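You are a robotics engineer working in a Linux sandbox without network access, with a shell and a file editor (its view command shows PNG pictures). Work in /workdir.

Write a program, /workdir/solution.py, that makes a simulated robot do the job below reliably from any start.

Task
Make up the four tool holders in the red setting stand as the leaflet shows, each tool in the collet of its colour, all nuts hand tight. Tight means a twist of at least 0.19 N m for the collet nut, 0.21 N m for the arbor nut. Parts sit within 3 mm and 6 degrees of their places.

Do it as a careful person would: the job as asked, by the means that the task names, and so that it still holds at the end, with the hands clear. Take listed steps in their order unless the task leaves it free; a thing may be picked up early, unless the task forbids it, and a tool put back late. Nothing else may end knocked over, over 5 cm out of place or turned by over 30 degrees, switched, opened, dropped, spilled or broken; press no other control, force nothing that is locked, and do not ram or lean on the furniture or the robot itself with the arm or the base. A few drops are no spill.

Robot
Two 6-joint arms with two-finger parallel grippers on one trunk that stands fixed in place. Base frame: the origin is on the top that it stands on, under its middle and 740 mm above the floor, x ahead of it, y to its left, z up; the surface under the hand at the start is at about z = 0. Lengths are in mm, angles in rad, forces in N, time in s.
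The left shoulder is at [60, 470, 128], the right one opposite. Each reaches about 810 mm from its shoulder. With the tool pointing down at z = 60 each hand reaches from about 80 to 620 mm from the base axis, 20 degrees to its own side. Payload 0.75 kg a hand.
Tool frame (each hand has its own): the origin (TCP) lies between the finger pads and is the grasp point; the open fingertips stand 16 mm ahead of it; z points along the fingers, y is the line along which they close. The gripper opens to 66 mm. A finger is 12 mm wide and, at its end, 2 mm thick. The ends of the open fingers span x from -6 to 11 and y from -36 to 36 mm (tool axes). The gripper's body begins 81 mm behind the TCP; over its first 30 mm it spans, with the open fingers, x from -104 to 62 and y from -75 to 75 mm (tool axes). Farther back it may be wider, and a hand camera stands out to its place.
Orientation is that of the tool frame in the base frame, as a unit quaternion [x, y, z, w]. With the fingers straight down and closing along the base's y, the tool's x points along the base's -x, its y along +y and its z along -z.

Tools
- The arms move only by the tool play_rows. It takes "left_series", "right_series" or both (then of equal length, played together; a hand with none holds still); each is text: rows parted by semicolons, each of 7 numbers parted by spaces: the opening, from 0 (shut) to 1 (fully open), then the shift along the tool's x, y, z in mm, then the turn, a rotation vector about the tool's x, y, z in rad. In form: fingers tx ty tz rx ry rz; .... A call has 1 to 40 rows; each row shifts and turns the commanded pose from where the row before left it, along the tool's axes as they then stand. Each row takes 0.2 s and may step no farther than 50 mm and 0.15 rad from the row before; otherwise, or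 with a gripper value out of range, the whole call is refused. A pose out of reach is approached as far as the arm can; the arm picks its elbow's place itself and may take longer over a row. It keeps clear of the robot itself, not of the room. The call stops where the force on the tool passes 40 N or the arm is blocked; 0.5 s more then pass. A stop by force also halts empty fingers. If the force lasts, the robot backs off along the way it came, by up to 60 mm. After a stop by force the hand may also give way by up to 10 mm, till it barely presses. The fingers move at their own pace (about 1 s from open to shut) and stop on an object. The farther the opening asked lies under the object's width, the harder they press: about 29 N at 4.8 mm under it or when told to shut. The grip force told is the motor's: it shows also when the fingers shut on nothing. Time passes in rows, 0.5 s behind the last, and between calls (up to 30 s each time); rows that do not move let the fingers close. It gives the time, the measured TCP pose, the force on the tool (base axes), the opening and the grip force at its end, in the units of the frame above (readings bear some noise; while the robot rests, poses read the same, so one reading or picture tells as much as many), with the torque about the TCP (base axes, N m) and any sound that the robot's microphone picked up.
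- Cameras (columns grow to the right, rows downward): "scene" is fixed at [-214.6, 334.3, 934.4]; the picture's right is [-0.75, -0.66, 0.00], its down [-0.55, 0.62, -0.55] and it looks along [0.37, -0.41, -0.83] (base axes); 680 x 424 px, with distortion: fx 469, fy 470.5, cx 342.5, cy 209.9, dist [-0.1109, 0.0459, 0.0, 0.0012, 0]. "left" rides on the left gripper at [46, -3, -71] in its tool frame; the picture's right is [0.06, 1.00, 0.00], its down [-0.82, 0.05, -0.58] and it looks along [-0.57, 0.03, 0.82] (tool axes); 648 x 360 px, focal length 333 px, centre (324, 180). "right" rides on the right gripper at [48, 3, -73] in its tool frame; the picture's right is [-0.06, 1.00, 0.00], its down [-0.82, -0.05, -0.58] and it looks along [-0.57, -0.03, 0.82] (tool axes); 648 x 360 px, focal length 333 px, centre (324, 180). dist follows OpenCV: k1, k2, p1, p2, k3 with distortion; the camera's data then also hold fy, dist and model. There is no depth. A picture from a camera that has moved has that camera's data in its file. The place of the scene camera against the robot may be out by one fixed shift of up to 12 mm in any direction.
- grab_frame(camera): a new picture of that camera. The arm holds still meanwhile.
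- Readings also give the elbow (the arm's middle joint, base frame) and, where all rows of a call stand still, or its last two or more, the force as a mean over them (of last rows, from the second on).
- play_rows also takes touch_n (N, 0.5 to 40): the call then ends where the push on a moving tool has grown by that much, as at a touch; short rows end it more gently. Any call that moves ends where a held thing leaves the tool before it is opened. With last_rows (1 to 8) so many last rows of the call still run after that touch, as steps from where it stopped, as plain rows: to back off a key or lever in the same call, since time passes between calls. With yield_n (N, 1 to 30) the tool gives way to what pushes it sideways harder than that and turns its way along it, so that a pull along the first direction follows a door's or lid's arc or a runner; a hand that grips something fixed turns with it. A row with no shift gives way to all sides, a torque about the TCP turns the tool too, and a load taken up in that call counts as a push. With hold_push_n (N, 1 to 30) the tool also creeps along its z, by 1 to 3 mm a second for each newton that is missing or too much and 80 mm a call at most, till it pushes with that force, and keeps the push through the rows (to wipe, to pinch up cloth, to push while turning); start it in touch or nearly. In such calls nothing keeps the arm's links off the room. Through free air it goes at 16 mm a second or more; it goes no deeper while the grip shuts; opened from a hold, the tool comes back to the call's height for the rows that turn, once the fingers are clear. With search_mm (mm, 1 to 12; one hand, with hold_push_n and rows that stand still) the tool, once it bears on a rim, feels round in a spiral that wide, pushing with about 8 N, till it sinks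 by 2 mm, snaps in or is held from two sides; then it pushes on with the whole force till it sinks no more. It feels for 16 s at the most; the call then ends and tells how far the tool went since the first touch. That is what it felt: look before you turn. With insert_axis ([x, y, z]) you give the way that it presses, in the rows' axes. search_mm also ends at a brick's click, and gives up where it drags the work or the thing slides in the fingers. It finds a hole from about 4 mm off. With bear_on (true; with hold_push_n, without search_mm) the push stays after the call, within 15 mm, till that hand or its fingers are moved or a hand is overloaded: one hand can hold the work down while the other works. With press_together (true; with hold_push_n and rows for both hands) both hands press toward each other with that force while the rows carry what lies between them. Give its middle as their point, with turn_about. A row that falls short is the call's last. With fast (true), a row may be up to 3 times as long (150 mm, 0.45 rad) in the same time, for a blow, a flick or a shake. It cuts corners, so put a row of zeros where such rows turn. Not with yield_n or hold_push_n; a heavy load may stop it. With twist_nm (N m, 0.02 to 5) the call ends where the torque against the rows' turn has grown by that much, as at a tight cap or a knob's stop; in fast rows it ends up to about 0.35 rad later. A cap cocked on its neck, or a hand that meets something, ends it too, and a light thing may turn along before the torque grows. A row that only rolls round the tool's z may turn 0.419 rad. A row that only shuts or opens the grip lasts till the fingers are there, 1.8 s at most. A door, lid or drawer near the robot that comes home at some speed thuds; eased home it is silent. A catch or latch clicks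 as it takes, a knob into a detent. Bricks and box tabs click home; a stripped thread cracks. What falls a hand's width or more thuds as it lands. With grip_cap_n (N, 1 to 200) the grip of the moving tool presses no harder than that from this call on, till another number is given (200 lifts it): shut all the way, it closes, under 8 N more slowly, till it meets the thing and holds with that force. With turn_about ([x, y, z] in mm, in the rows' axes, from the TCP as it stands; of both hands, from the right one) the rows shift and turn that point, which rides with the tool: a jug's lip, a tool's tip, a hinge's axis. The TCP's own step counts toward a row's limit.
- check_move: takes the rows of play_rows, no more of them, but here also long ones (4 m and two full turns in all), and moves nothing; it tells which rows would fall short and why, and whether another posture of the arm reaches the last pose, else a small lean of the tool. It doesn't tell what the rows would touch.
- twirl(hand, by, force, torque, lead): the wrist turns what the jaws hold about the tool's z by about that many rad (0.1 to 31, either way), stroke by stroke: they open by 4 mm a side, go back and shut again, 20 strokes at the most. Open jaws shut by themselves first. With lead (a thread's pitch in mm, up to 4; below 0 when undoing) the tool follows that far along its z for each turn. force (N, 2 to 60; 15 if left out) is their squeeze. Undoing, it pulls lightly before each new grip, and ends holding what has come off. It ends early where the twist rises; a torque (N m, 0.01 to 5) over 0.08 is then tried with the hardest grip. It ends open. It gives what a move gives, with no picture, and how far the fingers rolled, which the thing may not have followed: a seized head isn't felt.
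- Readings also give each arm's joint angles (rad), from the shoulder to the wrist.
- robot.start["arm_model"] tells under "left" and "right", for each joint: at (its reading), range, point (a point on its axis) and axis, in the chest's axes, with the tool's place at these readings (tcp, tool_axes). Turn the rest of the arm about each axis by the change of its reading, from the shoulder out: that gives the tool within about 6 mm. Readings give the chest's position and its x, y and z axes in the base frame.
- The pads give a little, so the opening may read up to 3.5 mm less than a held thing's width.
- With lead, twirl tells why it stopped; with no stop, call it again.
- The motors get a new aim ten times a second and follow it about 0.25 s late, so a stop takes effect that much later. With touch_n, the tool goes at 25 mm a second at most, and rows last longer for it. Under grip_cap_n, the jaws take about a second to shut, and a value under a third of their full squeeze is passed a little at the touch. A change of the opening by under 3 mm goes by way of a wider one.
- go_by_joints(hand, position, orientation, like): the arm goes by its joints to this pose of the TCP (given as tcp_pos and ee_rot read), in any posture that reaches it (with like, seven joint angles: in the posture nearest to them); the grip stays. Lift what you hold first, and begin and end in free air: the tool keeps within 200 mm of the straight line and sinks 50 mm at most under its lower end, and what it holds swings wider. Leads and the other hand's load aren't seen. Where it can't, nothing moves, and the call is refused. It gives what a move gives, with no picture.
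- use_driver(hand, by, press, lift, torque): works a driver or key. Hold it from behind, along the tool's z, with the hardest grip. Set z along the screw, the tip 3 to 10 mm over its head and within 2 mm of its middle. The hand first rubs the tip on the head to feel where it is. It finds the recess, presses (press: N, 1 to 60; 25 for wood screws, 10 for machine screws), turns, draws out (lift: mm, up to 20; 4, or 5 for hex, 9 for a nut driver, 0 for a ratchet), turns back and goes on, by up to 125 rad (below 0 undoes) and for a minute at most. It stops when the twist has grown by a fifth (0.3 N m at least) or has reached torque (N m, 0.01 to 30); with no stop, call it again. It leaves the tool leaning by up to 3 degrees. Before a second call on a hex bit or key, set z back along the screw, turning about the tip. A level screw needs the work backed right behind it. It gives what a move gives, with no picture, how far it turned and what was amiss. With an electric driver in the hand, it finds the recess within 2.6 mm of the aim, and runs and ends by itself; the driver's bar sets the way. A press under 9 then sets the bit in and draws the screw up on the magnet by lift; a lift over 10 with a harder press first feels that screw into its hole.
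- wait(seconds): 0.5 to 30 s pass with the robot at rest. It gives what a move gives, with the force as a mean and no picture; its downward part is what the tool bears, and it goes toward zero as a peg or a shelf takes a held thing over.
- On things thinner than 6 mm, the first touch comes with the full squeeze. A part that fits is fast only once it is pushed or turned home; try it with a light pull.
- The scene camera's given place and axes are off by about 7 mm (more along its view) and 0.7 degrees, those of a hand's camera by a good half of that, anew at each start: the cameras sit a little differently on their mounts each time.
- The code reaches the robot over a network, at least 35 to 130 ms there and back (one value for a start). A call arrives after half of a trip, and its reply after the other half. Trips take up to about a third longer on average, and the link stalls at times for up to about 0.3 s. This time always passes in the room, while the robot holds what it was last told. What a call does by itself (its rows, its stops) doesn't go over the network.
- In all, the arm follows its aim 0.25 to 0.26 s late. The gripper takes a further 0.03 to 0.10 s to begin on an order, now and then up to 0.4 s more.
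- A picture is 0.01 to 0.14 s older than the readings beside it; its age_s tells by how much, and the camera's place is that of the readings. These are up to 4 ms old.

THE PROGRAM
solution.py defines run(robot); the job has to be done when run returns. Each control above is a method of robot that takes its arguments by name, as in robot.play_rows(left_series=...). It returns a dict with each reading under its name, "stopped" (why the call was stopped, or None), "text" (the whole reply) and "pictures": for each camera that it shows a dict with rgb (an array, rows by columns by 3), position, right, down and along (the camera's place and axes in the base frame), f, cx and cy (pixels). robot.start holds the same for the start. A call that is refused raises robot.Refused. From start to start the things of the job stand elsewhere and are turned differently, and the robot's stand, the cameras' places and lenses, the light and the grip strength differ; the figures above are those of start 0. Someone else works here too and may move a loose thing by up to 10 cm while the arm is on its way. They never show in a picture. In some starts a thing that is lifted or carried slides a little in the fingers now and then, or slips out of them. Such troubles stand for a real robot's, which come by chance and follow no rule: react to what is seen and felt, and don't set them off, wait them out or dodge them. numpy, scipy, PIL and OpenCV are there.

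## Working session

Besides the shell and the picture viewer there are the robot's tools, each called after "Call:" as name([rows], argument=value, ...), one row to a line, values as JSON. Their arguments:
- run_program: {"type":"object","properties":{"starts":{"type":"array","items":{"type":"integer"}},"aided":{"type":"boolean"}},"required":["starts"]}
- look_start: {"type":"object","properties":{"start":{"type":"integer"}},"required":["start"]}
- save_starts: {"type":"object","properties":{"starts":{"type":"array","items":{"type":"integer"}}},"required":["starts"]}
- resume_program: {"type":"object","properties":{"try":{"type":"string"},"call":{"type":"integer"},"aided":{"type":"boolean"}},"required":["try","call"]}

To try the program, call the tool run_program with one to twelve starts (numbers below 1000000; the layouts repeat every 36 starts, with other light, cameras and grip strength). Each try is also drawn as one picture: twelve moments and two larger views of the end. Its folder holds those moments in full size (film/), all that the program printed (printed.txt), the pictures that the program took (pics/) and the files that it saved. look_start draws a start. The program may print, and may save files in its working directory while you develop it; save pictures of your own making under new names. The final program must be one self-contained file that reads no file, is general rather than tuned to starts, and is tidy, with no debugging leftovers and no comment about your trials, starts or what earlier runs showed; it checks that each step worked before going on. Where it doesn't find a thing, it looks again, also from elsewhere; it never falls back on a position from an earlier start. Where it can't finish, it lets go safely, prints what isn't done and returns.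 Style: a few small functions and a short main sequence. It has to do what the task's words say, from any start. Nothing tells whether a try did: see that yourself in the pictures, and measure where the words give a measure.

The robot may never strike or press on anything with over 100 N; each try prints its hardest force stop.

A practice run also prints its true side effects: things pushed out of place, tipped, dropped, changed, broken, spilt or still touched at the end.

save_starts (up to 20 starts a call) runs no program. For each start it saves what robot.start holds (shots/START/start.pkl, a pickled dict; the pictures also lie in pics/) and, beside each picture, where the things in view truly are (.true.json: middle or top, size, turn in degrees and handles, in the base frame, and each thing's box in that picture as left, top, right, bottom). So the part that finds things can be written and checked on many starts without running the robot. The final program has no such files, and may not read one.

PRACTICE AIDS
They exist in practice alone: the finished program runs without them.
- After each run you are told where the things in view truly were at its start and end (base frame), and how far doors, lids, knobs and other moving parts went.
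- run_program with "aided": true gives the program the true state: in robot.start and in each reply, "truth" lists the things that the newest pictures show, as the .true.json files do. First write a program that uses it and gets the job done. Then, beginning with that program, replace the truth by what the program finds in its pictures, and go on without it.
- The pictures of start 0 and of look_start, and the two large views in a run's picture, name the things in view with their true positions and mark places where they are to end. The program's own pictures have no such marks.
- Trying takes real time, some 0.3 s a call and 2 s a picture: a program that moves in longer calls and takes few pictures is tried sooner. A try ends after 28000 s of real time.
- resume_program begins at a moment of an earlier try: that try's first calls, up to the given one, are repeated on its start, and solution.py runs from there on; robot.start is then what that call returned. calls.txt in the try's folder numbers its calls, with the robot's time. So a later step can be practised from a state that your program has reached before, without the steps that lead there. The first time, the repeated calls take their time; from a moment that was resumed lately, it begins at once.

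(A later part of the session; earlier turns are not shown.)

```bash
cd /workdir && wc -l src/*.py && cat src/j_work.py
```

```text
   108 src/a_geometry.py
   242 src/b_solids.py
   224 src/c_vision.py
   237 src/d_arm.py
   226 src/e_room.py
   297 src/f_cell.py
   100 src/g_find.py
   294 src/h_parts.py
   277 src/i_plan.py
   619 src/j_work.py
  2624 total
# ---------------------------------------------------------------- looking closely

def measured(cell, views, thing):
    """A thing as near views show it, and the match. On a pot it may stand higher or lower than was thought."""
    stacked = any(thing in cell.column(pot.centre) for pot in cell.pots)
    doubt = doubt_of(0.03, [1.5, 1.5, 4]) if stacked else resting_doubt(thing)
    starts = [thing.at(shift(lift * UP) @ thing.pose) for lift in ((0, -4, 4, 8) if stacked else (0,))]
    seen, match = max((fitted(views, start, cell.around([thing]), doubt, NEAR_WINDOWS) for start in starts), key=lambda entry: entry[1])
    in_hole = seen.name in CUTTERS and seen.axis[Z] > 0.95
    if in_hole and not stacked and seen.axis[Z] > np.cos(0.05):   # so slight a lean is mostly an error of the fit
        upright = seen.at(shift(seen.mark - KINDS[seen.name].mark_height * UP))
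        seen = moved_onto(views, upright, cell.around([thing]), doubt_of(0.003, [2, 2, 1]), FINE_WINDOWS)
    lowest = stacked * SEATED[seen.name] if in_hole else cell.support(seen.centre)
    seen.pose = shift(max(0, lowest - 0.5 - seen.underside()) * UP) @ seen.pose
    dbg("look", thing.name, "pic", [view.n for view in views], "match %.2f" % match, seen.centre - thing.centre, "at", place(seen.pose), seen.axis)
    return seen, match


def end_for_end(thing):
    """A thing turned about its mark, so that it points the other way."""
    return thing.at(thing.pose @ shift(2 * KINDS[thing.name].mark_height * UP) @ spin(X, np.pi))


def cutter_merit(view, cutter):
    """How clearly a view shows a lying cutter's shank, band and flutes in this order, wherever along its axis."""
    side, solid, turns = unit(np.cross(cutter.axis, view.eye - cutter.mark)), cutter.solid, span(-0.9, 0.9, 0.2)[:, None]
    heights, facing = span(-15, solid.top + 15, 0.5), np.sin(turns) * side + np.cos(turns) * np.cross(side, cutter.axis)
    strip = sample(view.rgb, view.project(place(cutter.pose) + heights[:, None, None] * cutter.axis + solid.radius * facing)).astype(float)
    steps = np.interp(span(-12, 12, 0.5)[:, None] + [0, *BAND, solid.top], heights[2:-2], length(strip[4:] - strip[:-4]).mean(1))
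    fluted = likeness(view.hsv(strip), solid.material[-3]).mean(1) * (np.abs(heights - 47) < 40) * np.sign(heights - 47)
    return np.log(steps + 5).sum(1).max() + 20 * fluted.mean()


def tell_ends_apart(cell, arms, cutter, view):
    """Notes which way a lying cutter points. It is looked at from other sides while that is in doubt."""
    views, lead = [view], cutter_merit(view, cutter) - cutter_merit(view, end_for_end(cutter))
    while abs(lead) < 1.5 and len(views) < 3:
        views.append(look_at(cell, arms, cutter, 1.1, views))
        seen, _ = measured(cell, views[-1:], cutter)
        lead += cutter_merit(views[-1], seen) - cutter_merit(views[-1], end_for_end(seen))
    dbg("merit lead %.2f" % lead, len(views))
    if lead < 0:
        cutter.pose = end_for_end(cutter).pose


def inspect(cell, arms, thing):
    """Looks at a thing from close by and notes how it stands. One that is gone is sought anew."""
    views = []
    while len(views) < 3:
        views.append(look_at(cell, arms, thing, 0.6 if thing.axis[Z] > 0.95 else 0.9, views))
        seen, match = measured(cell, views[-1:], thing)
        if match > FOUND:
            thing.pose = seen.pose
            if thing.name in CUTTERS and abs(thing.axis[Z]) < 0.7:
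                tell_ends_apart(cell, arms, thing, views[-1])
            trn(thing)
            return views[-1]
    trn(thing)
    cell.forget(thing, thing.centre)
    seek_missing(cell, earlier=views)
    raise Trouble("the %s was not where it had been" % thing.name)


def tell_holders_apart(cell):
    """Looks at the holders from close by: which are real, which way round they lie and which is the arbor."""
    readings = []
    for thing in cell.loose(HOLDERS):
        try:
            view = look_at(cell, cell.arms, thing, 0.9)
        except Trouble:
            continue
        cell.things.remove(thing)
        fits = {name: max((measured(cell, [view], Thing(name, KINDS[name].solid, pose)) for pose in (thing.pose, end_for_end(thing).pose)),
                          key=lambda entry: entry[1]) for name in HOLDERS}
        best, match = max(fits.values(), key=lambda entry: entry[1])
        if match > FOUND and not overlap(best, cell.things):
            cell.things.append(best)
            readings.append((fits["arbor"][1] - fits["chuck"][1], best, fits))
    for rank, (lead, best, fits) in enumerate(sorted(readings, key=lambda entry: -entry[0])):
        cell.things.remove(best)
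        name = "arbor" if rank == 0 and (lead > 0 or len(readings) == 4) else "chuck"
        cell.things.append(fits[name][0])
        dbg("holder", name, "lead %.2f" % lead, fits[name][0].centre)


def fit_load(view, arm, starts, doubt):
    """The motion of the held part, in the tool's frame, that fits a view best, and the share of its edges found."""
    fits = []
    for twist in starts:
        start = view.tool @ from_twist(twist)
        pose, _, share = fit_edges([view], [arm.held.at(start @ arm.in_hand)], [], start, doubt, NEAR_WINDOWS)
        fits.append((inverse(view.tool) @ pose, share - 0.03 * length(twist * [2, 1, 2, 0.1, 0.1, 0.1])))
    return max(fits, key=lambda entry: entry[1])


def slide_of(view, cutter):
    """How far a held cutter has slid along its axis. This is sought if its band should show and does not."""
    def merit(slide):
        start = cutter.at(cutter.pose @ shift(slide * UP))
        pose, _, share = fit_edges([view], [start], [], start.pose, doubt_of(0.002, [1, 1, 2]), NEAR_WINDOWS)
        return share * (1 + colour_fit([view], cutter.at(pose), [])) + 0.15 * (slide == 0)

    seen_end_on = length(np.cross(cutter.axis, unit(view.eye - cutter.mark))) < 0.36
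    return 0 if seen_end_on or colour_fit([view], cutter, []) > 0.6 else max(range(-20, 13, 4), key=merit)


def look_at_load(arm):
    """Measures how the part sits in the hand, where it may have swung or slid. Returns the view."""
    if not arm.holds():
        raise Trouble("the %s has slipped out" % arm.held.name)
    view, name, none = arm.look(), arm.held.name, [0]
    if name in CUTTERS:
        dbg("slide", slide_of(view, arm.load))
        arm.in_hand = arm.in_hand @ shift(slide_of(view, arm.load) * UP)
    swings = span(-0.3, 0.3, 0.1) if name in HOLDERS else (0, -0.15, 0.15) if name in COLLETS else none
    doubt = doubt_of([0.01, 0.08 if len(swings) > 1 else 0.005, 0.01], [2, 0.5, 2])
    motion, share = fit_load(view, arm, grid(none, swings, none, none, none, none), doubt)
    if share < 0.42 and name not in CUTTERS:
        swings, slides = span(-1.2, 1.2, 0.12) if name in HOLDERS else span(-0.45, 0.45, 0.15), (-6, 0, 6)
        wider = fit_load(view, arm, grid(none, swings, none, slides, none, slides), doubt_of([0.05, 0.08, 0.05], [3, 0.5, 3]))
        dbg("wider %.2f -> %.2f" % (share, wider[1]))
        motion, share = wider if wider[1] > share + (0.05 if name in HOLDERS else 0.2) else (motion, share)
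    dbg("load", name, "pic", view.n, "share %.2f gap %.1f" % (share, arm.gap), to_twist(motion) * [57, 57, 57, 1, 1, 1])
    if share > 0.25:
        arm.in_hand = motion @ arm.in_hand
    elif name in HOLDERS:
        raise Trouble("the %s does not show in the hand" % name)
    dbg("believed", arm.load.centre, "tilt %.1f" % np.degrees(np.arccos(arm.load.axis[Z])))
    trn(arm.load)
    return view


def sighted(view, where, load):
    """The pose of a place as this view has it; that takes out what is left of the arm's errors."""
    pose, _, share = fit_edges([view], where.column, [load], where.pose, doubt_of(0.002, [2, 2, 1]), (10, 6, 3, 2))
    dbg("target share %.2f" % share, place(pose) - place(where.pose))
    return pose if share > 0.2 else where.pose


# ---------------------------------------------------------------- taking and giving

def close_to(arm):
    return lambda joints: 2 * length(joints - arm.joints)


def centred(held):
    """The pose of a part in the hand once the flat pads have closed on its sides or on its ends."""
    endwise = abs(held.axis[Y]) > 0.7
    axis = unit(held.axis * ([0, 1, 0] if endwise else [1, 0, 1]))
    return pointing(held.centre * [1, 0, 1], axis) @ shift(-held.solid.middle * UP)


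def approach(cell, thing, plan, earlier=()):
    """Brings the open fingers around a part, with a last look from above it. Returns the tool's pose there."""
    arm, planned = plan.arm, thing.at(thing.pose)
    view = cell.look_from(arm, arm.solve(plan.hover), plan.opening)
    if thing.name not in CUTTERS and view.shows(view.project(thing.mark)) and measured(cell, [view], thing)[1] < ABSENT:
        earlier, view = (), inspect(cell, [arm], thing)
        if length(thing.centre - planned.centre) > 6:
            raise Trouble("the %s has moved" % thing.name)
        arm.opening = plan.opening
        cell.move(arm, arm.solve(plan.hover))
    thing.pose = measured(cell, [*earlier, view], thing)[0].pose
    tool = thing.pose @ inverse(planned.pose) @ plan.tool
    arm.set_opening(plan.opening)
    settle(arm, shift(min(30, thing.top() - thing.underside() + 5) * UP) @ tool, 2.0)
    if settle(arm, tool, 1.5, step=8) > 4:
        raise Trouble("the fingers do not get around the %s" % thing.name)
    return tool


def close_on(arm, thing, grip):
    arm.grip = grip
    arm.set_opening(0)
    dbg("gripped", thing.name, arm.side, "h %.0f tilt %.0f gap %.1f" % (grip.height, np.degrees(grip.tilt), arm.gap))
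    if not arm.holds():
        raise Trouble("the fingers missed the %s" % thing.name)


def pick(cell, thing, plan, view):
    arm = plan.arm
    tool = approach(cell, thing, plan, [view] if view.arm is arm else [])
    try:
        close_on(arm, thing, plan.grip)
    except Trouble:
        cell.forget(thing, thing.centre)
        raise
    cell.vain_tries.clear()
    arm.take(thing, centred(thing.at(inverse(arm.tool) @ thing.pose)))
    for hole in cell.column(thing.foot):
        if hole in cell.sockets and thing.name in CUTTERS:
            hole.solid, hole.pose[:2, 3] = socket(thing.solid.radius), arm.load.foot[:2]
    thing.pose = None
    glide(arm, tool @ inverse(plan.tool) @ plan.hover, 10)
    look_at_load(arm)


def shove(cell, thing):
    """Pushes a part that cannot be taken where it lies. It is then sought anew."""
    plan, push = plan_shove(cell, thing)
    dbg("SHOVE", thing.name, plan.arm.side, "cost %.1f" % plan.cost, place(push), "tool", place(plan.tool), plan.tool[:3, Z])
    plan.arm.set_opening(plan.opening)
    cell.move(plan.arm, plan.arm.solve(plan.hover))
    cell.forget(thing, place(push) + thing.centre)
    if settle(plan.arm, plan.tool, 2.0, step=8) < 8:
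        glide(plan.arm, push @ plan.tool, 5, free=False)
        glide(plan.arm, shift(-10 * unit(place(push))) @ push @ plan.tool, 5)
    lift_to(plan.arm, plan.hover[Z, 3], 10)
    trn(thing)
    look_closely(cell, thing.at(shift(0.6 * place(push)) @ thing.pose))


def giving_stance(arm, where, prefer):
    plan = stance(arm, arm.grip, where, arm.in_hand, prefer)
    if plan is None:
        raise Trouble("the %s cannot be given as it is held" % arm.held.name)
    return plan


def carry(cell, arm, where):
    """Takes the held part over a place and sights on that. Returns the stance for giving it there."""
    wound_back = arm.held.name in NUTS and where.column
    plan = giving_stance(arm, where, lambda joints: 3 * np.abs(joints[:, 5] + 2.3) if wound_back else 0.1 * np.abs(joints[:, 5]))
    for _ in range(4):
        cell.move(arm, arm.solve(plan.hover), 0.6 if arm.held.name in HOLDERS else 0.9)
        before = arm.in_hand
        view = look_at_load(arm)
        plan = giving_stance(arm, where, close_to(arm))
        if before[:3, Z] @ arm.in_hand[:3, Z] > 0.998:
            break
    if where.column:
        plan.move_by(sighted(view, where, arm.load) @ inverse(where.pose))
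    return plan


def slide_in(arm, plan, where):
    """Lowers the held part step by step. Where it is held up, it feels for its hole. Tells whether it got down."""
    def miss():
        return place(arm.load.pose) - place(plan.tool @ arm.in_hand)

    down = max(8, where.mouth - 16) if arm.held.name in COLLETS + CUTTERS else 4.5
    for _ in range(10):
        level = miss()[Z] - 10 if miss()[Z] > 13 else 0
        glide(arm, plan.raised(level), 5, free=False)
        dbg("slid to %.0f" % level, miss())
        if miss()[Z] > max(level + 4.5, down) and where.column:
            arm.play([arm.row()] * 3, hold_push_n=6, search_mm=4, insert_axis=(-arm.in_hand[:3, Z]).tolist())
            dbg("felt in", miss())
            level = level if miss()[Z] > down else 0
        if miss()[Z] > max(level + 4.5, down) or miss()[Z] < -8 or length(miss()[:2]) > (7 if level else 13):
            return False
        if level == 0 or miss()[Z] > level + 4.5:
            return True
    return False


def lower_holder(arm, plan, where, foot):
    """Lowers a holder's taper into a pot. A holder that meets the rim swings in the fingers, so that is checked on the way."""
    before = arm.in_hand
    if settle(arm, plan.raised(where.mouth - 15), 2.0, foot, 6) > 6:
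        return False
    look_at_load(arm)
    plan.move_by(plan.tool @ before @ inverse(plan.tool @ arm.in_hand))
    return before[:3, Z] @ arm.in_hand[:3, Z] > np.cos(0.1) and settle(arm, plan.tool, 1.5, step=8) < 5


def over_mouth(arm, where):
    return place(arm.load.pose)[Z] - place(where.pose)[Z] - where.mouth


def feel_for_slide(arm, plan, where, foot):
    """Lowers a cutter to just over its hole. If it touches much sooner, it has slid in the fingers, and that is noted."""
    settle(arm, plan.raised(where.mouth + 20), 1.5, foot)
    glide(arm, plan.raised(where.mouth + 4), 4, free=False)
    height = over_mouth(arm, where)
    dbg("over the hole %.1f" % height)
    if height > 10:
        arm.in_hand = arm.in_hand @ shift(-height * UP)
        plan.move_by(shift(height * UP))


def sinks_in(arm, where):
    """Presses a cutter on, as long as it gives way. Tells whether it got well into its hole."""
    before = np.inf
    while -7 < over_mouth(arm, where) < before - 1.2:
        before = over_mouth(arm, where)
        dbg("  step 0", [before])
        arm.press_on(-4 * UP)
    return over_mouth(arm, where) <= -7


def peck(arm, plan, where, foot):
    """Tries a cutter on its hole at spots around the aim. It is lifted in between, since rubbing would swing it in the fingers."""
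    ahead = unit(np.cross(plan.tool[:3, Y], UP))
    for out, aside in ((0, 0), (1.7, 0), (-1.7, 0), (0, 1.5), (0, -1.5), (3.2, 0), (-3.2, 0)):
        aim = shift(out * ahead + aside * plan.tool[:3, Y])
        settle(arm, aim @ plan.raised(where.mouth + 5), 0.9, foot)
        glide(arm, aim @ plan.raised(where.mouth - 8), 3, free=False)
        if sinks_in(arm, where):
            dbg("peck", out, aside, place(arm.load.pose) - place(plan.tool @ arm.in_hand))
            plan.move_by(aim)
            return True
        dbg("peck", out, aside, place(arm.load.pose) - place(plan.tool @ arm.in_hand))
    return False


def lower(arm, plan, where):
    """Takes the held part from above its place down into it. Tells whether it got there."""
    name, foot = arm.held.name, arm.held.at(arm.in_hand).foot
    if name in CUTTERS and where.column:
        feel_for_slide(arm, plan, where, foot)
        return peck(arm, plan, where, foot) and slide_in(arm, plan, where)
    if settle(arm, plan.raised(where.mouth + 4), 2.0 if name in HOLDERS else 0.9, foot) > 4:
        return False
    if name in HOLDERS and where.column:
        return lower_holder(arm, plan, where, foot)
    if name == "collet nut" and where.column:
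        settle(arm, plan.raised(10), 0.9, foot, 10)
    return slide_in(arm, plan, where)


def let_go(arm, plan, where):
    thing = arm.held
    arm.release(plan.opening + 2 * max(0, length((place(arm.tool) - place(plan.tool))[:2]) - 3))
    arm.take(None, None)
    dbg("let go", place(arm.tool) - place(plan.tool))
    drop = LET_GO[thing.name] - SEATED[thing.name] - KEY_HEIGHT * (thing.name in HOLDERS)
    thing.pose = shift(-drop * bool(where.column) * UP) @ where.pose


def lift_to(arm, height, step=15.0, free=True):
    """Moves the tool straight up toward a height, as far as the arm reaches."""
    poses = shift(np.linspace(0, height - arm.tool[Z, 3], 20)[:, None] * UP) @ arm.tool
    glide(arm, poses[max(np.flatnonzero(~np.isnan(arm.solve(poses)[:, 0])), default=0)], step, free)


def deliver(cell, arm, where):
    """Puts the held part in a place. A nut is screwed on there."""
    for _ in range(3):
        plan = carry(cell, arm, where)
        if lower(arm, plan, where):
            break
        dbg("not in", place(inverse(where.pose) @ arm.load.pose))
        trn(arm.load)
        lift_to(arm, plan.hover[Z, 3], 8, False)
    else:
        raise Trouble("the %s does not go in" % arm.held.name)
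    dbg("put at", place(inverse(where.pose) @ arm.load.pose))
    trn(arm.load)
    if arm.held.name in NUTS and where.column:
        nut = arm.held
        nut.pose = plan.tool @ arm.in_hand
        arm.take(None, None)
        screw_on(arm, nut)
        lift_to(arm, plan.hover[Z, 3])
    else:
        let_go(arm, plan, where)
        glide(arm, plan.raised(25))
        glide(arm, plan.hover)


# ---------------------------------------------------------------- turning

NUT_PITCH, WRIST_END = 1.5, 2.8
# Twist read at the wrist (N m), with about 0.1 of its own friction: the aim, and the least that counts as tight.
TWIST_AIM, TWIST_LEAST = 0.45, 0.33


def centre_on(arm, nut):
    heading = spin(Z, np.arctan2(arm.tool[Y, X], arm.tool[X, X]))
    if settle(arm, shift(place(nut.pose) + GRIPS[nut.name][0].height * UP) @ heading @ spin(X, np.pi)) > 4:
        raise Trouble("the fingers do not get around the %s" % nut.name)


def regrip(arm, nut, way):
    """Winds the open hand back and closes it on a nut, with the wrist's axis on the nut's."""
    if length((place(arm.tool) - place(nut.pose))[:2]) > 4:
        centre_on(arm, nut)
    arm.roll(-way * WRIST_END - arm.reading[5])
    centre_on(arm, nut)
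    close_on(arm, nut, GRIPS[nut.name][0])


def stroke(arm, nut, way, twist):
    """Turns a nut on (way 1) or off (way -1) as far as the wrist goes, and lets go. Tells whether the twist stopped it."""
    if arm.opening > 0:
        regrip(arm, nut, way)
    glide(arm, shift(-(1 + 2.5 * way) * UP) @ arm.tool, free=False)
    before = arm.reading[5]
    stopped = arm.roll(way * WRIST_END - before, 0.2, twist_nm=twist)
    nut.wound = max(nut.wound + (arm.reading[5] - before) / (2 * np.pi), 0)
    dbg("stroke, wound %.2f" % nut.wound, stopped, place(arm.tool) - place(nut.pose), "gap", arm.gap)
    nut.pose[Z, 3] = max(LET_GO[nut.name] - NUT_PITCH * nut.wound, SEATED[nut.name])
    arm.release(arm.grip.width + 14)
    dbg("  released", place(arm.tool) - place(nut.pose))
    trn(nut)
    return stopped


def tighten(arm, nut):
    """Turns a nut on in small steps, which never run back, and lets go. Tells whether it bore enough twist."""
    regrip(arm, nut, 1)
    twists = [0.0]
    while len(twists) < 16 and twists[-1] < TWIST_AIM:
        arm.roll(0.04, 0.025)
        twists.append(-arm.torque @ arm.told[:3, Z])
    dbg("tighten", np.array(twists), "gap", arm.gap)
    arm.release(arm.grip.width + 14)
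    trn(nut)
    return max(twists) > TWIST_LEAST


def screw_on(arm, nut):
    for _ in range(14):
        if stroke(arm, nut, 1, 0.25) and tighten(arm, nut):
            nut.turned = True
            return
    raise Trouble("the %s does not get tight" % nut.name)


def screw_off(arm, nut):
    """Turns a nut back till it lies loose on the end of its thread."""
    for _ in range(int(nut.wound * np.pi / WRIST_END) + 2):
        stroke(arm, nut, -1, 2.0)
    nut.wound = 0.0


def turn_onto_keys(arm, holder):
    """Turns a holder in its pot, bearing down lightly, till the pot's keys drop into its slots."""
    close_on(arm, holder, GRIPS[holder.name][0])
    roll = arm.row(np.array([0, 0, -0.14 * np.sign(arm.joints[5]), 0, 0, 0]))
    arm.play([arm.row()] * 3 + [roll] * 25, twist_nm=0.25, hold_push_n=4)
    arm.release(OPEN)
    dbg("keyed, released", place(arm.tool) - place(holder.pose))
    holder.pose, holder.turned = shift((SEATED[holder.name] - place(holder.pose)[Z]) * UP) @ holder.pose, True


def turn(cell, thing, action):
    """Brings the handier arm's fingers around an upright part, with the wrist wound up, and lets it turn the part."""
    where = Place(cell, thing, thing.pose, 45)
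    plans = [stance(arm, GRIPS[thing.name][0], where, prefer=lambda joints: 20 * (np.abs(joints[:, 5]) < 0.9)) for arm in cell.arms]
    if not any(plans):
        raise Trouble("no arm can turn the %s" % thing.name)
    plan = min(filter(None, plans), key=lambda plan: plan.cost + effort(plan.arm, plan.arm.solve(plan.hover)))
    approach(cell, thing, plan)
    action(plan.arm, thing)
    lift_to(plan.arm, plan.hover[Z, 3])


# ---------------------------------------------------------------- the job

def rise(arm, height):
    try:
        glide(arm, arm.tool_at(raised(arm, arm.joints, height)), 10, free=False)
    except Trouble:
        arm.play([arm.row(np.r_[0, 0, 0, 10 * arm.tool[Z, :3]])] * 3)
        arm.forget_command()


def set_down(cell, arm):
    """Puts the held part wherever it can wait."""
    places = [Place(cell, arm.held, pose, 45) for pose in resting_poses(cell, arm.held)]
    places = [where for where in places if fit_for_pot(arm.held, arm.grip) or not where.column]
    options = [(plan.cost, where) for where in places if (plan := stance(arm, arm.grip, where, arm.in_hand))]
    if not options:
        raise Trouble("there is no place for the %s" % arm.held.name)
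    deliver(cell, arm, min(options, key=lambda option: option[0])[1])


def lay_down(cell, arm):
    """Lowers the held part onto a free spot of the table, however it hangs in the fingers."""
    spots = np.array(table_spots(cell, arm.held, 6)).reshape(-1, 1, 1, 3)
    tools = (shift(spots + 150 * UP) @ spin(Z, circle(12))[:, None] @ spin(Y, np.pi + np.array([0.5, 0, -0.6, -1.1]))).reshape(-1, 4, 4)
    joints = arm.solve(tools, 0.1)
    cost = 5 * np.abs((tools @ arm.in_hand)[:, Z, Z]) * (arm.held.name in HOLDERS + CUTTERS) + effort(arm, joints) / 3
    cost += 0 * arm.solve(shift(-130 * UP) @ tools)[:, 0] + 10 * (arm_clearance(arm, cell.heights(), np.nan_to_num(joints), OPEN) < 25)
    if np.isfinite(cost).any():
        cell.move(arm, joints[np.nanargmin(cost)], 0.6)
    descend(arm)


def recover(cell, arm):
    """Frees a hand after a mishap and lifts it clear."""
    arm.play([arm.row()] * 2)
    for way_down in (set_down, lay_down):
        if arm.held is not None and arm.holds():
            try:
                rise(arm, 50)
                if arm.holds():
                    way_down(cell, arm)
            except Trouble as trouble:
                dbg("TROUBLE in recover", trouble)
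                print("Putting down:", trouble)
    if arm.held is not None:
        cell.forget(arm.held, arm.load.centre)
    arm.release(max(arm.opening, arm.gap + 12))
    arm.take(None, None)
    rise(arm, 50)


def best_move(cell, name, pot):
    """The loose part of a kind that gets to a pot most easily, with the plan for its next move."""
    plans = [(plan_move(cell, thing, pot), thing) for thing in cell.loose([name])]
    return min(plans, key=lambda entry: entry[0][0], default=((np.inf, None, None), None))


def move_on(cell, name, pot):
    """Moves a part into its pot, or to a place from which it can get there."""
    seek_missing(cell, name)
    (_, take, _), thing = best_move(cell, name, pot)
    if thing is None:
        raise Lost("The %s is not to be found." % name)
    view = inspect(cell, cell.arms if take is None else [take.arm], thing)
    cost, take, where = plan_move(cell, thing, pot)
    cell.vain_tries.append(thing.centre)
    if take is None or cell.tries_at(thing) % (4 if take.cost < 20 else 3) == 0 and not cell.column(thing.foot, [thing]):
        return shove(cell, thing)
    dbg("PLAN", name, "cost %.1f take %.1f" % (cost, take.cost), "from", thing.centre, "to", place(where.pose), where.pose[:3, Z])
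    if thing.wound:
        return turn(cell, thing, screw_off)
    thing.turned = False
    pick(cell, thing, take, view)
    deliver(cell, take.arm, where)


def seated(cell, thing, pot):
    """Turns a part home where that is needed, and checks by a look that it sits in its place."""
    if thing.name in HOLDERS + NUTS and not thing.turned:
        turn(cell, thing, turn_onto_keys if thing.name in HOLDERS else screw_on)
    inspect(cell, cell.arms, thing)
    seat = pot.pose @ shift(SEATED[thing.name] * UP)
    dbg("SEAT", thing.name, place(thing.pose) - place(seat), "tilt %.1f" % np.degrees(np.arccos(thing.axis[Z])))
    jammed = thing.name in NUTS and NUT_PITCH * thing.wound < LET_GO[thing.name] - SEATED[thing.name] - 3.5
    if length(place(thing.pose) - place(seat)) < 4 and thing.axis[Z] > np.cos(0.1) and not jammed:
        thing.pose, thing.fitted = seat, True
    return thing.fitted


def free_hands(cell):
    for arm in cell.arms:
        if not cell.parked(arm) or arm.held is not None:
            recover(cell, arm)


def persist(cell, tries, step, *arguments):
    """Repeats a step till it reports success. After a mishap the hands are freed first."""
    for _ in range(tries):
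        try:
            if step(cell, *arguments):
                return True
        except (Trouble, ValueError) as trouble:
            dbg("TROUBLE", trouble, __import__("traceback").format_exc() * isinstance(trouble, ValueError))
            print("Starting over:", trouble)
            free_hands(cell)
    return False


def prepare(cell):
    """Calibrates the arms and finds the fixtures and the parts."""
    cell.things = []
    views = [view for arm in cell.arms for view in calibrate(cell, arm)]
    survey(cell, views)
    checkpoint(cell, "survey")
    tell_holders_apart(cell)
    seek_missing(cell, earlier=views)
    return True


def advance(cell, name, pot):
    """Takes a part of a kind one move nearer to its place on a pot. Tells whether one sits there now."""
    if any(seated(cell, thing, pot) for thing in cell.column(pot.centre) if thing.name == name):
        return True
    move_on(cell, name, pot)
    return False


def hardship(cell, name, number):
    """How awkward it is to take the next part for a pot; below some level all are alike."""
    take = best_move(cell, name, cell.pots[number])[0][1]
    return np.inf if take is None else max(take.cost, 8)


def assemble(cell, to_do):
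    """Fits the parts in the leaflet's order, as far as it can. Of the holders, those that lie free go first."""
    while to_do:
        holders = [job for job in to_do if job[0] in HOLDERS]
        name, number = min(holders, key=lambda job: hardship(cell, *job)) if len(holders) > 1 else to_do[0]
        if not persist(cell, 40, advance, name, cell.pots[number]):
            return
        to_do.remove((name, number))
        dbg("DONE", name, number)


def withdraw(cell):
    for arm in cell.arms:
        cell.park(arm)
    return True


# Each part with the number of its pot, T4 being the first.
LEAFLET = [("arbor", 3), ("chuck", 2), ("chuck", 1), ("chuck", 0),
           ("yellow collet", 0), ("blue collet", 1), ("green collet", 2),
           ("drill", 0), ("reamer", 1), ("end mill", 2),
           ("collet nut", 0), ("collet nut", 1), ("collet nut", 2),
           ("spacer", 3), ("brush", 3), ("washer", 3), ("arbor nut", 3)]


def run(robot):
    cell, to_do = Cell(robot), list(LEAFLET)
    try:
        if persist(cell, 3, prepare):
            assemble(cell, to_do)
    except Lost as lost:
        print(lost)
    persist(cell, 3, withdraw)
    if to_do:
        print("Not done:", ", ".join(f"{name} at T{number + 4}" for name, number in to_do))
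    else:
        print("All four holders are made up.")
```

```bash
cd /workdir && cat src/i_plan.py
```

```text
# ---------------------------------------------------------------- planning a move

class Grip:
    """A way to hold a part: at a height of its axis, with the tool tilted from that axis and drawn back by some depth."""

    def __init__(self, height, width, tilt, depth, cost, about=Y):
        self.height, self.width, self.tilt, self.cost = height, width, tilt, cost
        self.in_hand = shift([1.2, 0, depth]) @ spin(about, np.pi + tilt) @ shift(-height * UP)


def grips(height, width, tilts, depths=(0,), cost=0.0):
    """Grips with the tool tilted either way; those with the camera beneath the hand see less and cost more."""
    return [Grip(height, width, np.radians(side * tilt), depth, cost + min(tilt, 90) / 30 + depth / 4 + 3 * (30 < side * tilt < 90))
            for tilt in tilts for side in ((1, -1) if tilt else (1,)) for depth in depths]


def end_grips(width, depths):
    """Grips from end to end, for a short part on its side."""
    return [Grip(width / 2, width, tilt, depth, 6, about=X) for tilt in (-np.pi / 2, np.pi / 2) for depth in depths]


SLIGHT, STEEP, ACROSS = (0, 12, 24), (40, 50, 60, 70, 80, 90), (60, 75, 90, 105, 120, 135)
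SLANT, OVER = (35, 45, 55), (125, 135, 145)   # these set a fallen part upright, a quarter turn at a time
HOLDER_GRIPS = (grips(10, 45, STEEP, (0, 8)) + grips(10, 45, (105, 120, 135), (0, 8))
                + grips(-16, 28, ACROSS, (0, 8), 9) + grips(-34, 23, ACROSS, (0, 8), 14))
COLLET_GRIPS = (grips(31, 25, SLIGHT + (36, 48)) + grips(26, 25, (45, 60, 75, 90), (8,), 2)
                + grips(26, 25, (35, 45), (11,), 3) + grips(16, 23, (105,) + OVER, (11,), 4) + end_grips(34, (10,))
                + grips(7, 20.5, (125, 135), (11,), 10))


def cutter_grips(height, width):
    """Grips on a standing cutter, and those with the very fingertips for one that lies."""
    return (grips(height, width, SLIGHT + (36, 48, 60)) + grips(62, width, (75, 90), (17.5 - width / 2,))
            + grips(62, width, (60, 105), (20 - width / 2,), 2))


def ring_grips(height, width, thickness, side_height, side_depth):
    """Grips on a ring that lies flat, and those for one on its side."""
    return (grips(height, width, SLIGHT) + grips(side_height, width, SLANT, (side_depth,), 4)
            + grips(side_height - 3, width, (75, 100), (8,), 4) + end_grips(thickness, (0.45 * width,)))


GRIPS = {
    "chuck": grips(44, 32, SLIGHT) + HOLDER_GRIPS + grips(36, 32, ACROSS, (0, 8), 4),
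    "arbor": grips(31.5, 35, SLIGHT, (11,), -2.5) + HOLDER_GRIPS + grips(48, 16, ACROSS, (0, 8), 8),
    **dict.fromkeys(COLLETS, COLLET_GRIPS),
    "drill": cutter_grips(74, 8), "reamer": cutter_grips(76, 10), "end mill": cutter_grips(68, 12),
    "collet nut": ring_grips(20, 42, 22, 14, 8) + grips(8, 42, OVER, (8,), 4),
    "spacer": ring_grips(19, 30, 16, 11, 10), "brush": ring_grips(19, 55, 14, 10, 11),
    "washer": ring_grips(18.5, 36, 9, 7.5, 14), "arbor nut": ring_grips(20, 30, 14, 10, 11),
}


SLIDE = 12.0   # room for a cutter that has slid in the fingers unseen


class Place:
    """A pose at which a part is taken or let go, with what it goes into or onto there and the room around."""

    def __init__(self, cell, thing, pose, least_rise):
        there = thing.at(pose)
        self.pose, self.name, self.foot = pose, thing.name, there.foot
        self.column = cell.column(place(pose), [thing]) if pose[Z, Z] > 0.95 else []
        self.mouth = max([other.top() - there.underside() for other in self.column], default=0.0)
        self.rise = max(least_rise, self.mouth + 12 + KEY_HEIGHT * (thing.name in HOLDERS) + SLIDE * (thing.name in CUTTERS))
        self.heights = cell.heights([thing, *self.column], floor=1 + cell.support(there.centre))


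class Stance:
    """How an arm stands to take or give a part: the tool there and above, the opening, and a cost for the risk."""

    def __init__(self, arm, grip, tool, hover, opening, cost):
        self.arm, self.grip, self.tool, self.hover, self.opening, self.cost = arm, grip, tool, hover, opening, cost

    def move_by(self, motion):
        self.tool, self.hover = motion @ self.tool, motion @ self.hover

    def raised(self, height):
        """The tool on its way down from above, when it is still so high."""
        share = min(1.0, height / (self.hover[Z, 3] - self.tool[Z, 3]))
        return self.tool @ from_twist(share * to_twist(inverse(self.tool) @ self.hover))


def hovers(arm, tools, where, margin):
    """Tool poses above the given ones and their joints. Where the arm's reach ends, they lean a little about the part's foot."""
    poses = shift(where.rise * UP) @ tools
    joints = arm.solve(poses, margin)
    across = np.cross(unit((where.foot - place(arm.base)) * [1, 1, 0]), UP)
    for lean in (0.1, 0.2) if where.name not in CUTTERS else ():
        short = np.isnan(joints[:, 0])
        poses[short] = from_twist(np.r_[lean * across, where.foot + where.rise * UP]) @ shift(-where.foot) @ tools[short]
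        joints[short] = arm.solve(poses[short], margin)
    return poses, joints


def awkwardness(arm, joints):
    """A cost for postures near earlier mishaps or near the arm's own foot."""
    joints = np.nan_to_num(joints)
    return arm.shunned(joints) + np.interp(foot_gap(arm, joints), [-6, 2, 8, 20], [99, 8, 2, 0])


def body_risk(arm, heights, joints):
    return np.interp(heights.clearance(body_points(arm, joints)), [0, 2.5, 5, 10, 15, 25], [99, 9, 4, 1.5, 0.5, 0])


def finger_risk(heights, tools, opening):
    return np.interp(heights.clearance(carried(tools, finger_points(opening))), [-2.5, 0, 2.5, 5, 10], [99, 7, 3, 1, 0])


def stance(arm, grip, where, in_hand=None, prefer=lambda joints: 0.1 * np.abs(joints[:, 5])):
    """The best way round a part's axis to hold it at a place, or None."""
    tools = where.pose @ spin(Z, circle(48)) @ inverse(grip.in_hand if in_hand is None else in_hand)
    margin = 0.1 if in_hand is None else 0.03
    joints = arm.solve(tools, margin)
    reached = ~np.isnan(joints[:, 0]) & (np.abs(tools[:, Z, Y]) < 0.45) & (tools[:, Z, Z] < 0.1)
    if not reached.any():
        return None
    tools, joints = tools[reached], joints[reached]
    above, above_joints = hovers(arm, tools, where, 0.7 * margin)
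    cost = grip.cost + 6 * np.abs(tools[:, Z, Y]) + 0.3 * np.abs(joints[:, 3]) + prefer(joints) + 10 * length(above[:, :3, Z] - tools[:, :3, Z])
    cost += WEIGHTS.get(where.name, 0.5) * np.maximum(length((place(tools) - place(arm.base))[:, :2]) - 540, 0) / 90
    cost += awkwardness(arm, joints) + awkwardness(arm, above_joints) + body_risk(arm, where.heights, joints)
    cost += np.where(np.abs(above_joints - joints).max(1) < 0.8, 0, 99)
    openings = np.minimum(grip.width + np.array([16, 7]), OPEN)
    costs = cost + [finger_risk(where.heights, tools, opening) for opening in openings] + [[0], [1.5]]
    wide, best = np.unravel_index(costs.argmin(), costs.shape)
    return Stance(arm, grip, tools[best], above[best], openings[wide], costs.min()) if costs.min() < 99 else None


def stances(where, ways):
    """The stances at a place for ways of holding, these being pairs of arm and grip."""
    return {way: found for way in ways if (found := stance(*way, where))}


def cheapest(first, second):
    """The cost and the way of holding that serve two places best."""
    return min([(first[way].cost + second[way].cost, way) for way in first if way in second], key=lambda entry: entry[0], default=(np.inf, None))


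def table_spots(cell, thing, count):
    """Roomy spots on the table that lie well apart, those between the arms first."""
    spots = grid(span(120, 420, 10), span(-560, 560, 10), [0])
    heights = cell.heights([thing])
    room = cv2.distanceTransform((heights.layers[..., 0] < 1).astype(np.uint8), cv2.DIST_L2, 3)[heights.cells(spots)] * heights.CELL
    needed = 70 if thing.name in HOLDERS + CUTTERS else thing.solid.radius + 22
    farthest = np.max([length(spots - place(arm.base)) for arm in cell.arms], axis=0)
    worth, chosen = np.where(room > 0.7 * needed, 6 * np.minimum(room, needed + 10) - farthest, -np.inf), []
    while len(chosen) < count and np.isfinite(worth.max()):
        chosen.append(spots[worth.argmax()])
        worth[length(spots - chosen[-1]) < needed] = -np.inf
    return chosen


def resting_poses(cell, thing):
    """Poses in which a part can wait for another grip or for the other arm."""
    spots = table_spots(cell, thing, 5)
    if thing.name in CUTTERS:
        holes = [other for other in cell.things if other.fitted and other.name in COLLETS] + cell.sockets
        poses = [hole.pose for hole in holes
                 if hole.solid.start[0, 0] > thing.solid.radius and not any(part.name in CUTTERS for part in cell.column(hole.centre))]
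    elif thing.name in HOLDERS:
        poses = [pot.pose @ shift(LET_GO[thing.name] * UP) for pot in cell.pots if cell.column(pot.centre) == [pot]]
    else:
        poses = list(map(shift, spots))
    if thing.name in HOLDERS or thing.pose is not None and thing.axis[Z] < 0.7:
        for spot in spots[:4]:
            poses += list(shift(spot + thing.solid.radius * UP) @ spin(Z, circle(8)) @ spin(Y, np.pi / 2) @ shift(-thing.solid.middle * UP))
    return poses


def stopovers(cell, thing, ways):
    """Yields the places at which a part can wait, each with the stances there."""
    for pose in resting_poses(cell, thing):
        rest = Place(cell, thing, pose, 45)
        if rest.column or rest.heights.clearance(thing.at(pose).skin()[None] + 2 * UP)[0] >= 10:
            yield rest, stances(rest, [way for way in ways if fit_for_pot(thing, way[1]) or not rest.column])


def likeliest(cell, *found):
    """Of the stances at some places, the ways of holding that are easiest for each arm."""
    return list(dict.fromkeys(way for there in found for arm in cell.arms
                              for way in sorted([way for way in there if way[0] is arm], key=lambda way: there[way].cost)[:6]))


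def plan_move(cell, thing, pot):
    """The next move of a part toward its pot: the cost of the whole way, the stance to take it, and where it goes."""
    ways = ways_to_hold(cell, thing)
    goal = Place(cell, thing, pot.pose @ shift(LET_GO[thing.name] * UP), 25)
    takes = stances(Place(cell, thing, thing.pose, 55), ways)
    gives = stances(goal, [way for way in ways if fit_for_pot(thing, way[1])])
    stages = [(goal, gives, 0.0)]   # each with the cost from there on
    if takes and cheapest(takes, gives)[0] > 12:
        rests = list(stopovers(cell, thing, likeliest(cell, takes, gives) if thing.name in HOLDERS else ways))
        for _ in range(2):
            stages[1:] = [(rest, there, 3 + min(cheapest(there, later)[0] + cost for _, later, cost in stages)) for rest, there in rests]
    plans = []
    for where, there, onward in stages:
        cost, way = cheapest(takes, there)
        plans.append((cost + min(onward, cell.chance.uniform(70, 90) - 20 * where.pose[Z, Z]), takes.get(way), where))
    return min(plans, key=lambda plan: plan[0])


def pushing_tools(thing, way):
    """Poses of the hand, leaning in many ways, with the fingertips just behind the middle or the rear end of a thing.

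    They push low, or else high up, where a round thing leaves more room. Also gives a cost for each.
    """
    skin, side = thing.skin() - thing.centre, np.cross(UP, way)
    rear = -np.sign(way @ thing.axis) * (thing.solid.top - thing.solid.middle) * (side @ thing.axis)
    tips, costs = [], []
    for aside, level, gap in grid([0, rear], np.array([0.4, -0.4]) * skin[:, Z].min(), [4, 12]):
        met = skin[(np.abs(skin @ side - aside) < 8) & (skin[:, Z] > level - 3)]
        tips.append(thing.centre + ((met @ way).min(initial=0) - gap) * way + aside * side + level * UP)
        costs.append(5.0 * (level > 0) if np.any(met[:, Z] > level + 4) else 99)
    spot, bearing, lean, roll = grid(range(len(tips)), circle(8), [0.1, 0.4, 0.7, 1.0], circle(12)).T
    spot = spot.astype(int)
    return shift(np.array(tips)[spot]) @ spin(Z, bearing) @ spin(Y, np.pi - lean) @ spin(Z, roll) @ shift(-16 * UP), np.array(costs)[spot]


def from_feet(cell, point):
    return min(length(point - place(arm.base)) for arm in cell.arms)


def shoves(cell, thing, distance, fork):
    """Yields ways to push a part to where it is easier to take: the cost, the stance behind it, and the push."""
    support, offset = cell.support(thing.centre), thing.centre[:2] - TABLE_MIDDLE
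    before, after, fixtures = (cell.heights(without, floor=support + 1) for without in ([], [thing], cell.loose(KINDS)))
    core = thing.centre + 0.85 * (thing.skin()[::10] - thing.centre) + (2 + thing.solid.radius / 10) * UP
    for way in spin(Z, circle(16) + cell.chance.uniform(0, 0.4))[:, :3, X]:
        room = fixtures.clearance(carried(shift(span(15, distance, 10)[:, None] * way), core))
        outward = np.any(np.abs(offset + distance * way[:2]) > np.maximum(TABLE_REACH - [50, 90], np.abs(offset) + 1))
        if outward or room.min() < 0:
            continue
        (tools, costs), push = pushing_tools(thing, way), shift(distance * way)
        for arm in cell.arms:
            start, end, above = (arm.solve(motion @ tools, 0.05) for motion in (np.eye(4), push, shift(55 * UP)))
            cost = costs + finger_risk(before, tools, fork) + 3 * (1 + tools[:, Z, Z]) + 8 * np.abs(tools[:, :3, Y] @ way) * (fork > 0)
            usable = (np.abs(np.c_[end - start, above - start]) < 0.8).all(1) & (cost < 35)
            if usable.any():
                poses, cost = tools[usable], cost[usable] + 0.3 * np.abs(start[usable, 3])
                cost += sum(awkwardness(arm, joints[usable]) + body_risk(arm, before, joints[usable]) for joints in (start, end, above))
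                cost += sum(finger_risk(after, shift(part * distance * way) @ poses, fork) for part in (0.3, 0.6, 1))
                if cost.min() < 35:
                    pushed = thing.at(shift((distance - 8) * way) @ thing.pose)
                    takes = stances(Place(cell, thing, pushed.pose, 55), ways_to_hold(cell, thing))
                    then = min([take.cost for take in takes.values()], default=130 - min(from_feet(cell, pushed.centre), 300) / 10 - distance / 4)
                    tool = poses[cost.argmin()]
                    yield (cost.min() + then - 4 * abs(way @ thing.axis) - room[-1] / 4,
                           Stance(arm, None, tool, shift(55 * UP) @ tool, fork, cost.min()), push)


def plan_shove(cell, thing):
    """The stance and the push that free a part: a long push with the fingers as a fork, or else a shorter one with shut fingers.

    The more often it has been tried, the more the choice is left to chance.
    """
    options = []
    for distance, fork in (40 + thing.solid.bound / 1.5, min(thing.solid.radius, 12)), (50, 0), (38, 0), (25, 0):
        if not any(cost < 65 for cost, _, _ in options):
            options += shoves(cell, thing, distance, fork)
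    if options:
        return min(options, key=lambda option: option[0] + 6 * (cell.tries_at(thing) - 1) * cell.chance.random())[1:]
    if cell.tries_at(thing) > 3:
        cell.forget(thing, thing.centre)
    raise Trouble("there is no way to take the %s" % thing.name)


def ways_to_hold(cell, thing):
    return [(arm, grip) for arm in cell.arms for grip in GRIPS[thing.name]]


def fit_for_pot(thing, grip):
    """Whether a grip leaves free the end of the part that goes in first."""
    most_tilt = 0 if thing.name in NUTS else 1 if thing.name in EITHER_WAY_UP else np.pi
    return grip.height > 0 and abs(grip.tilt) <= most_tilt
```

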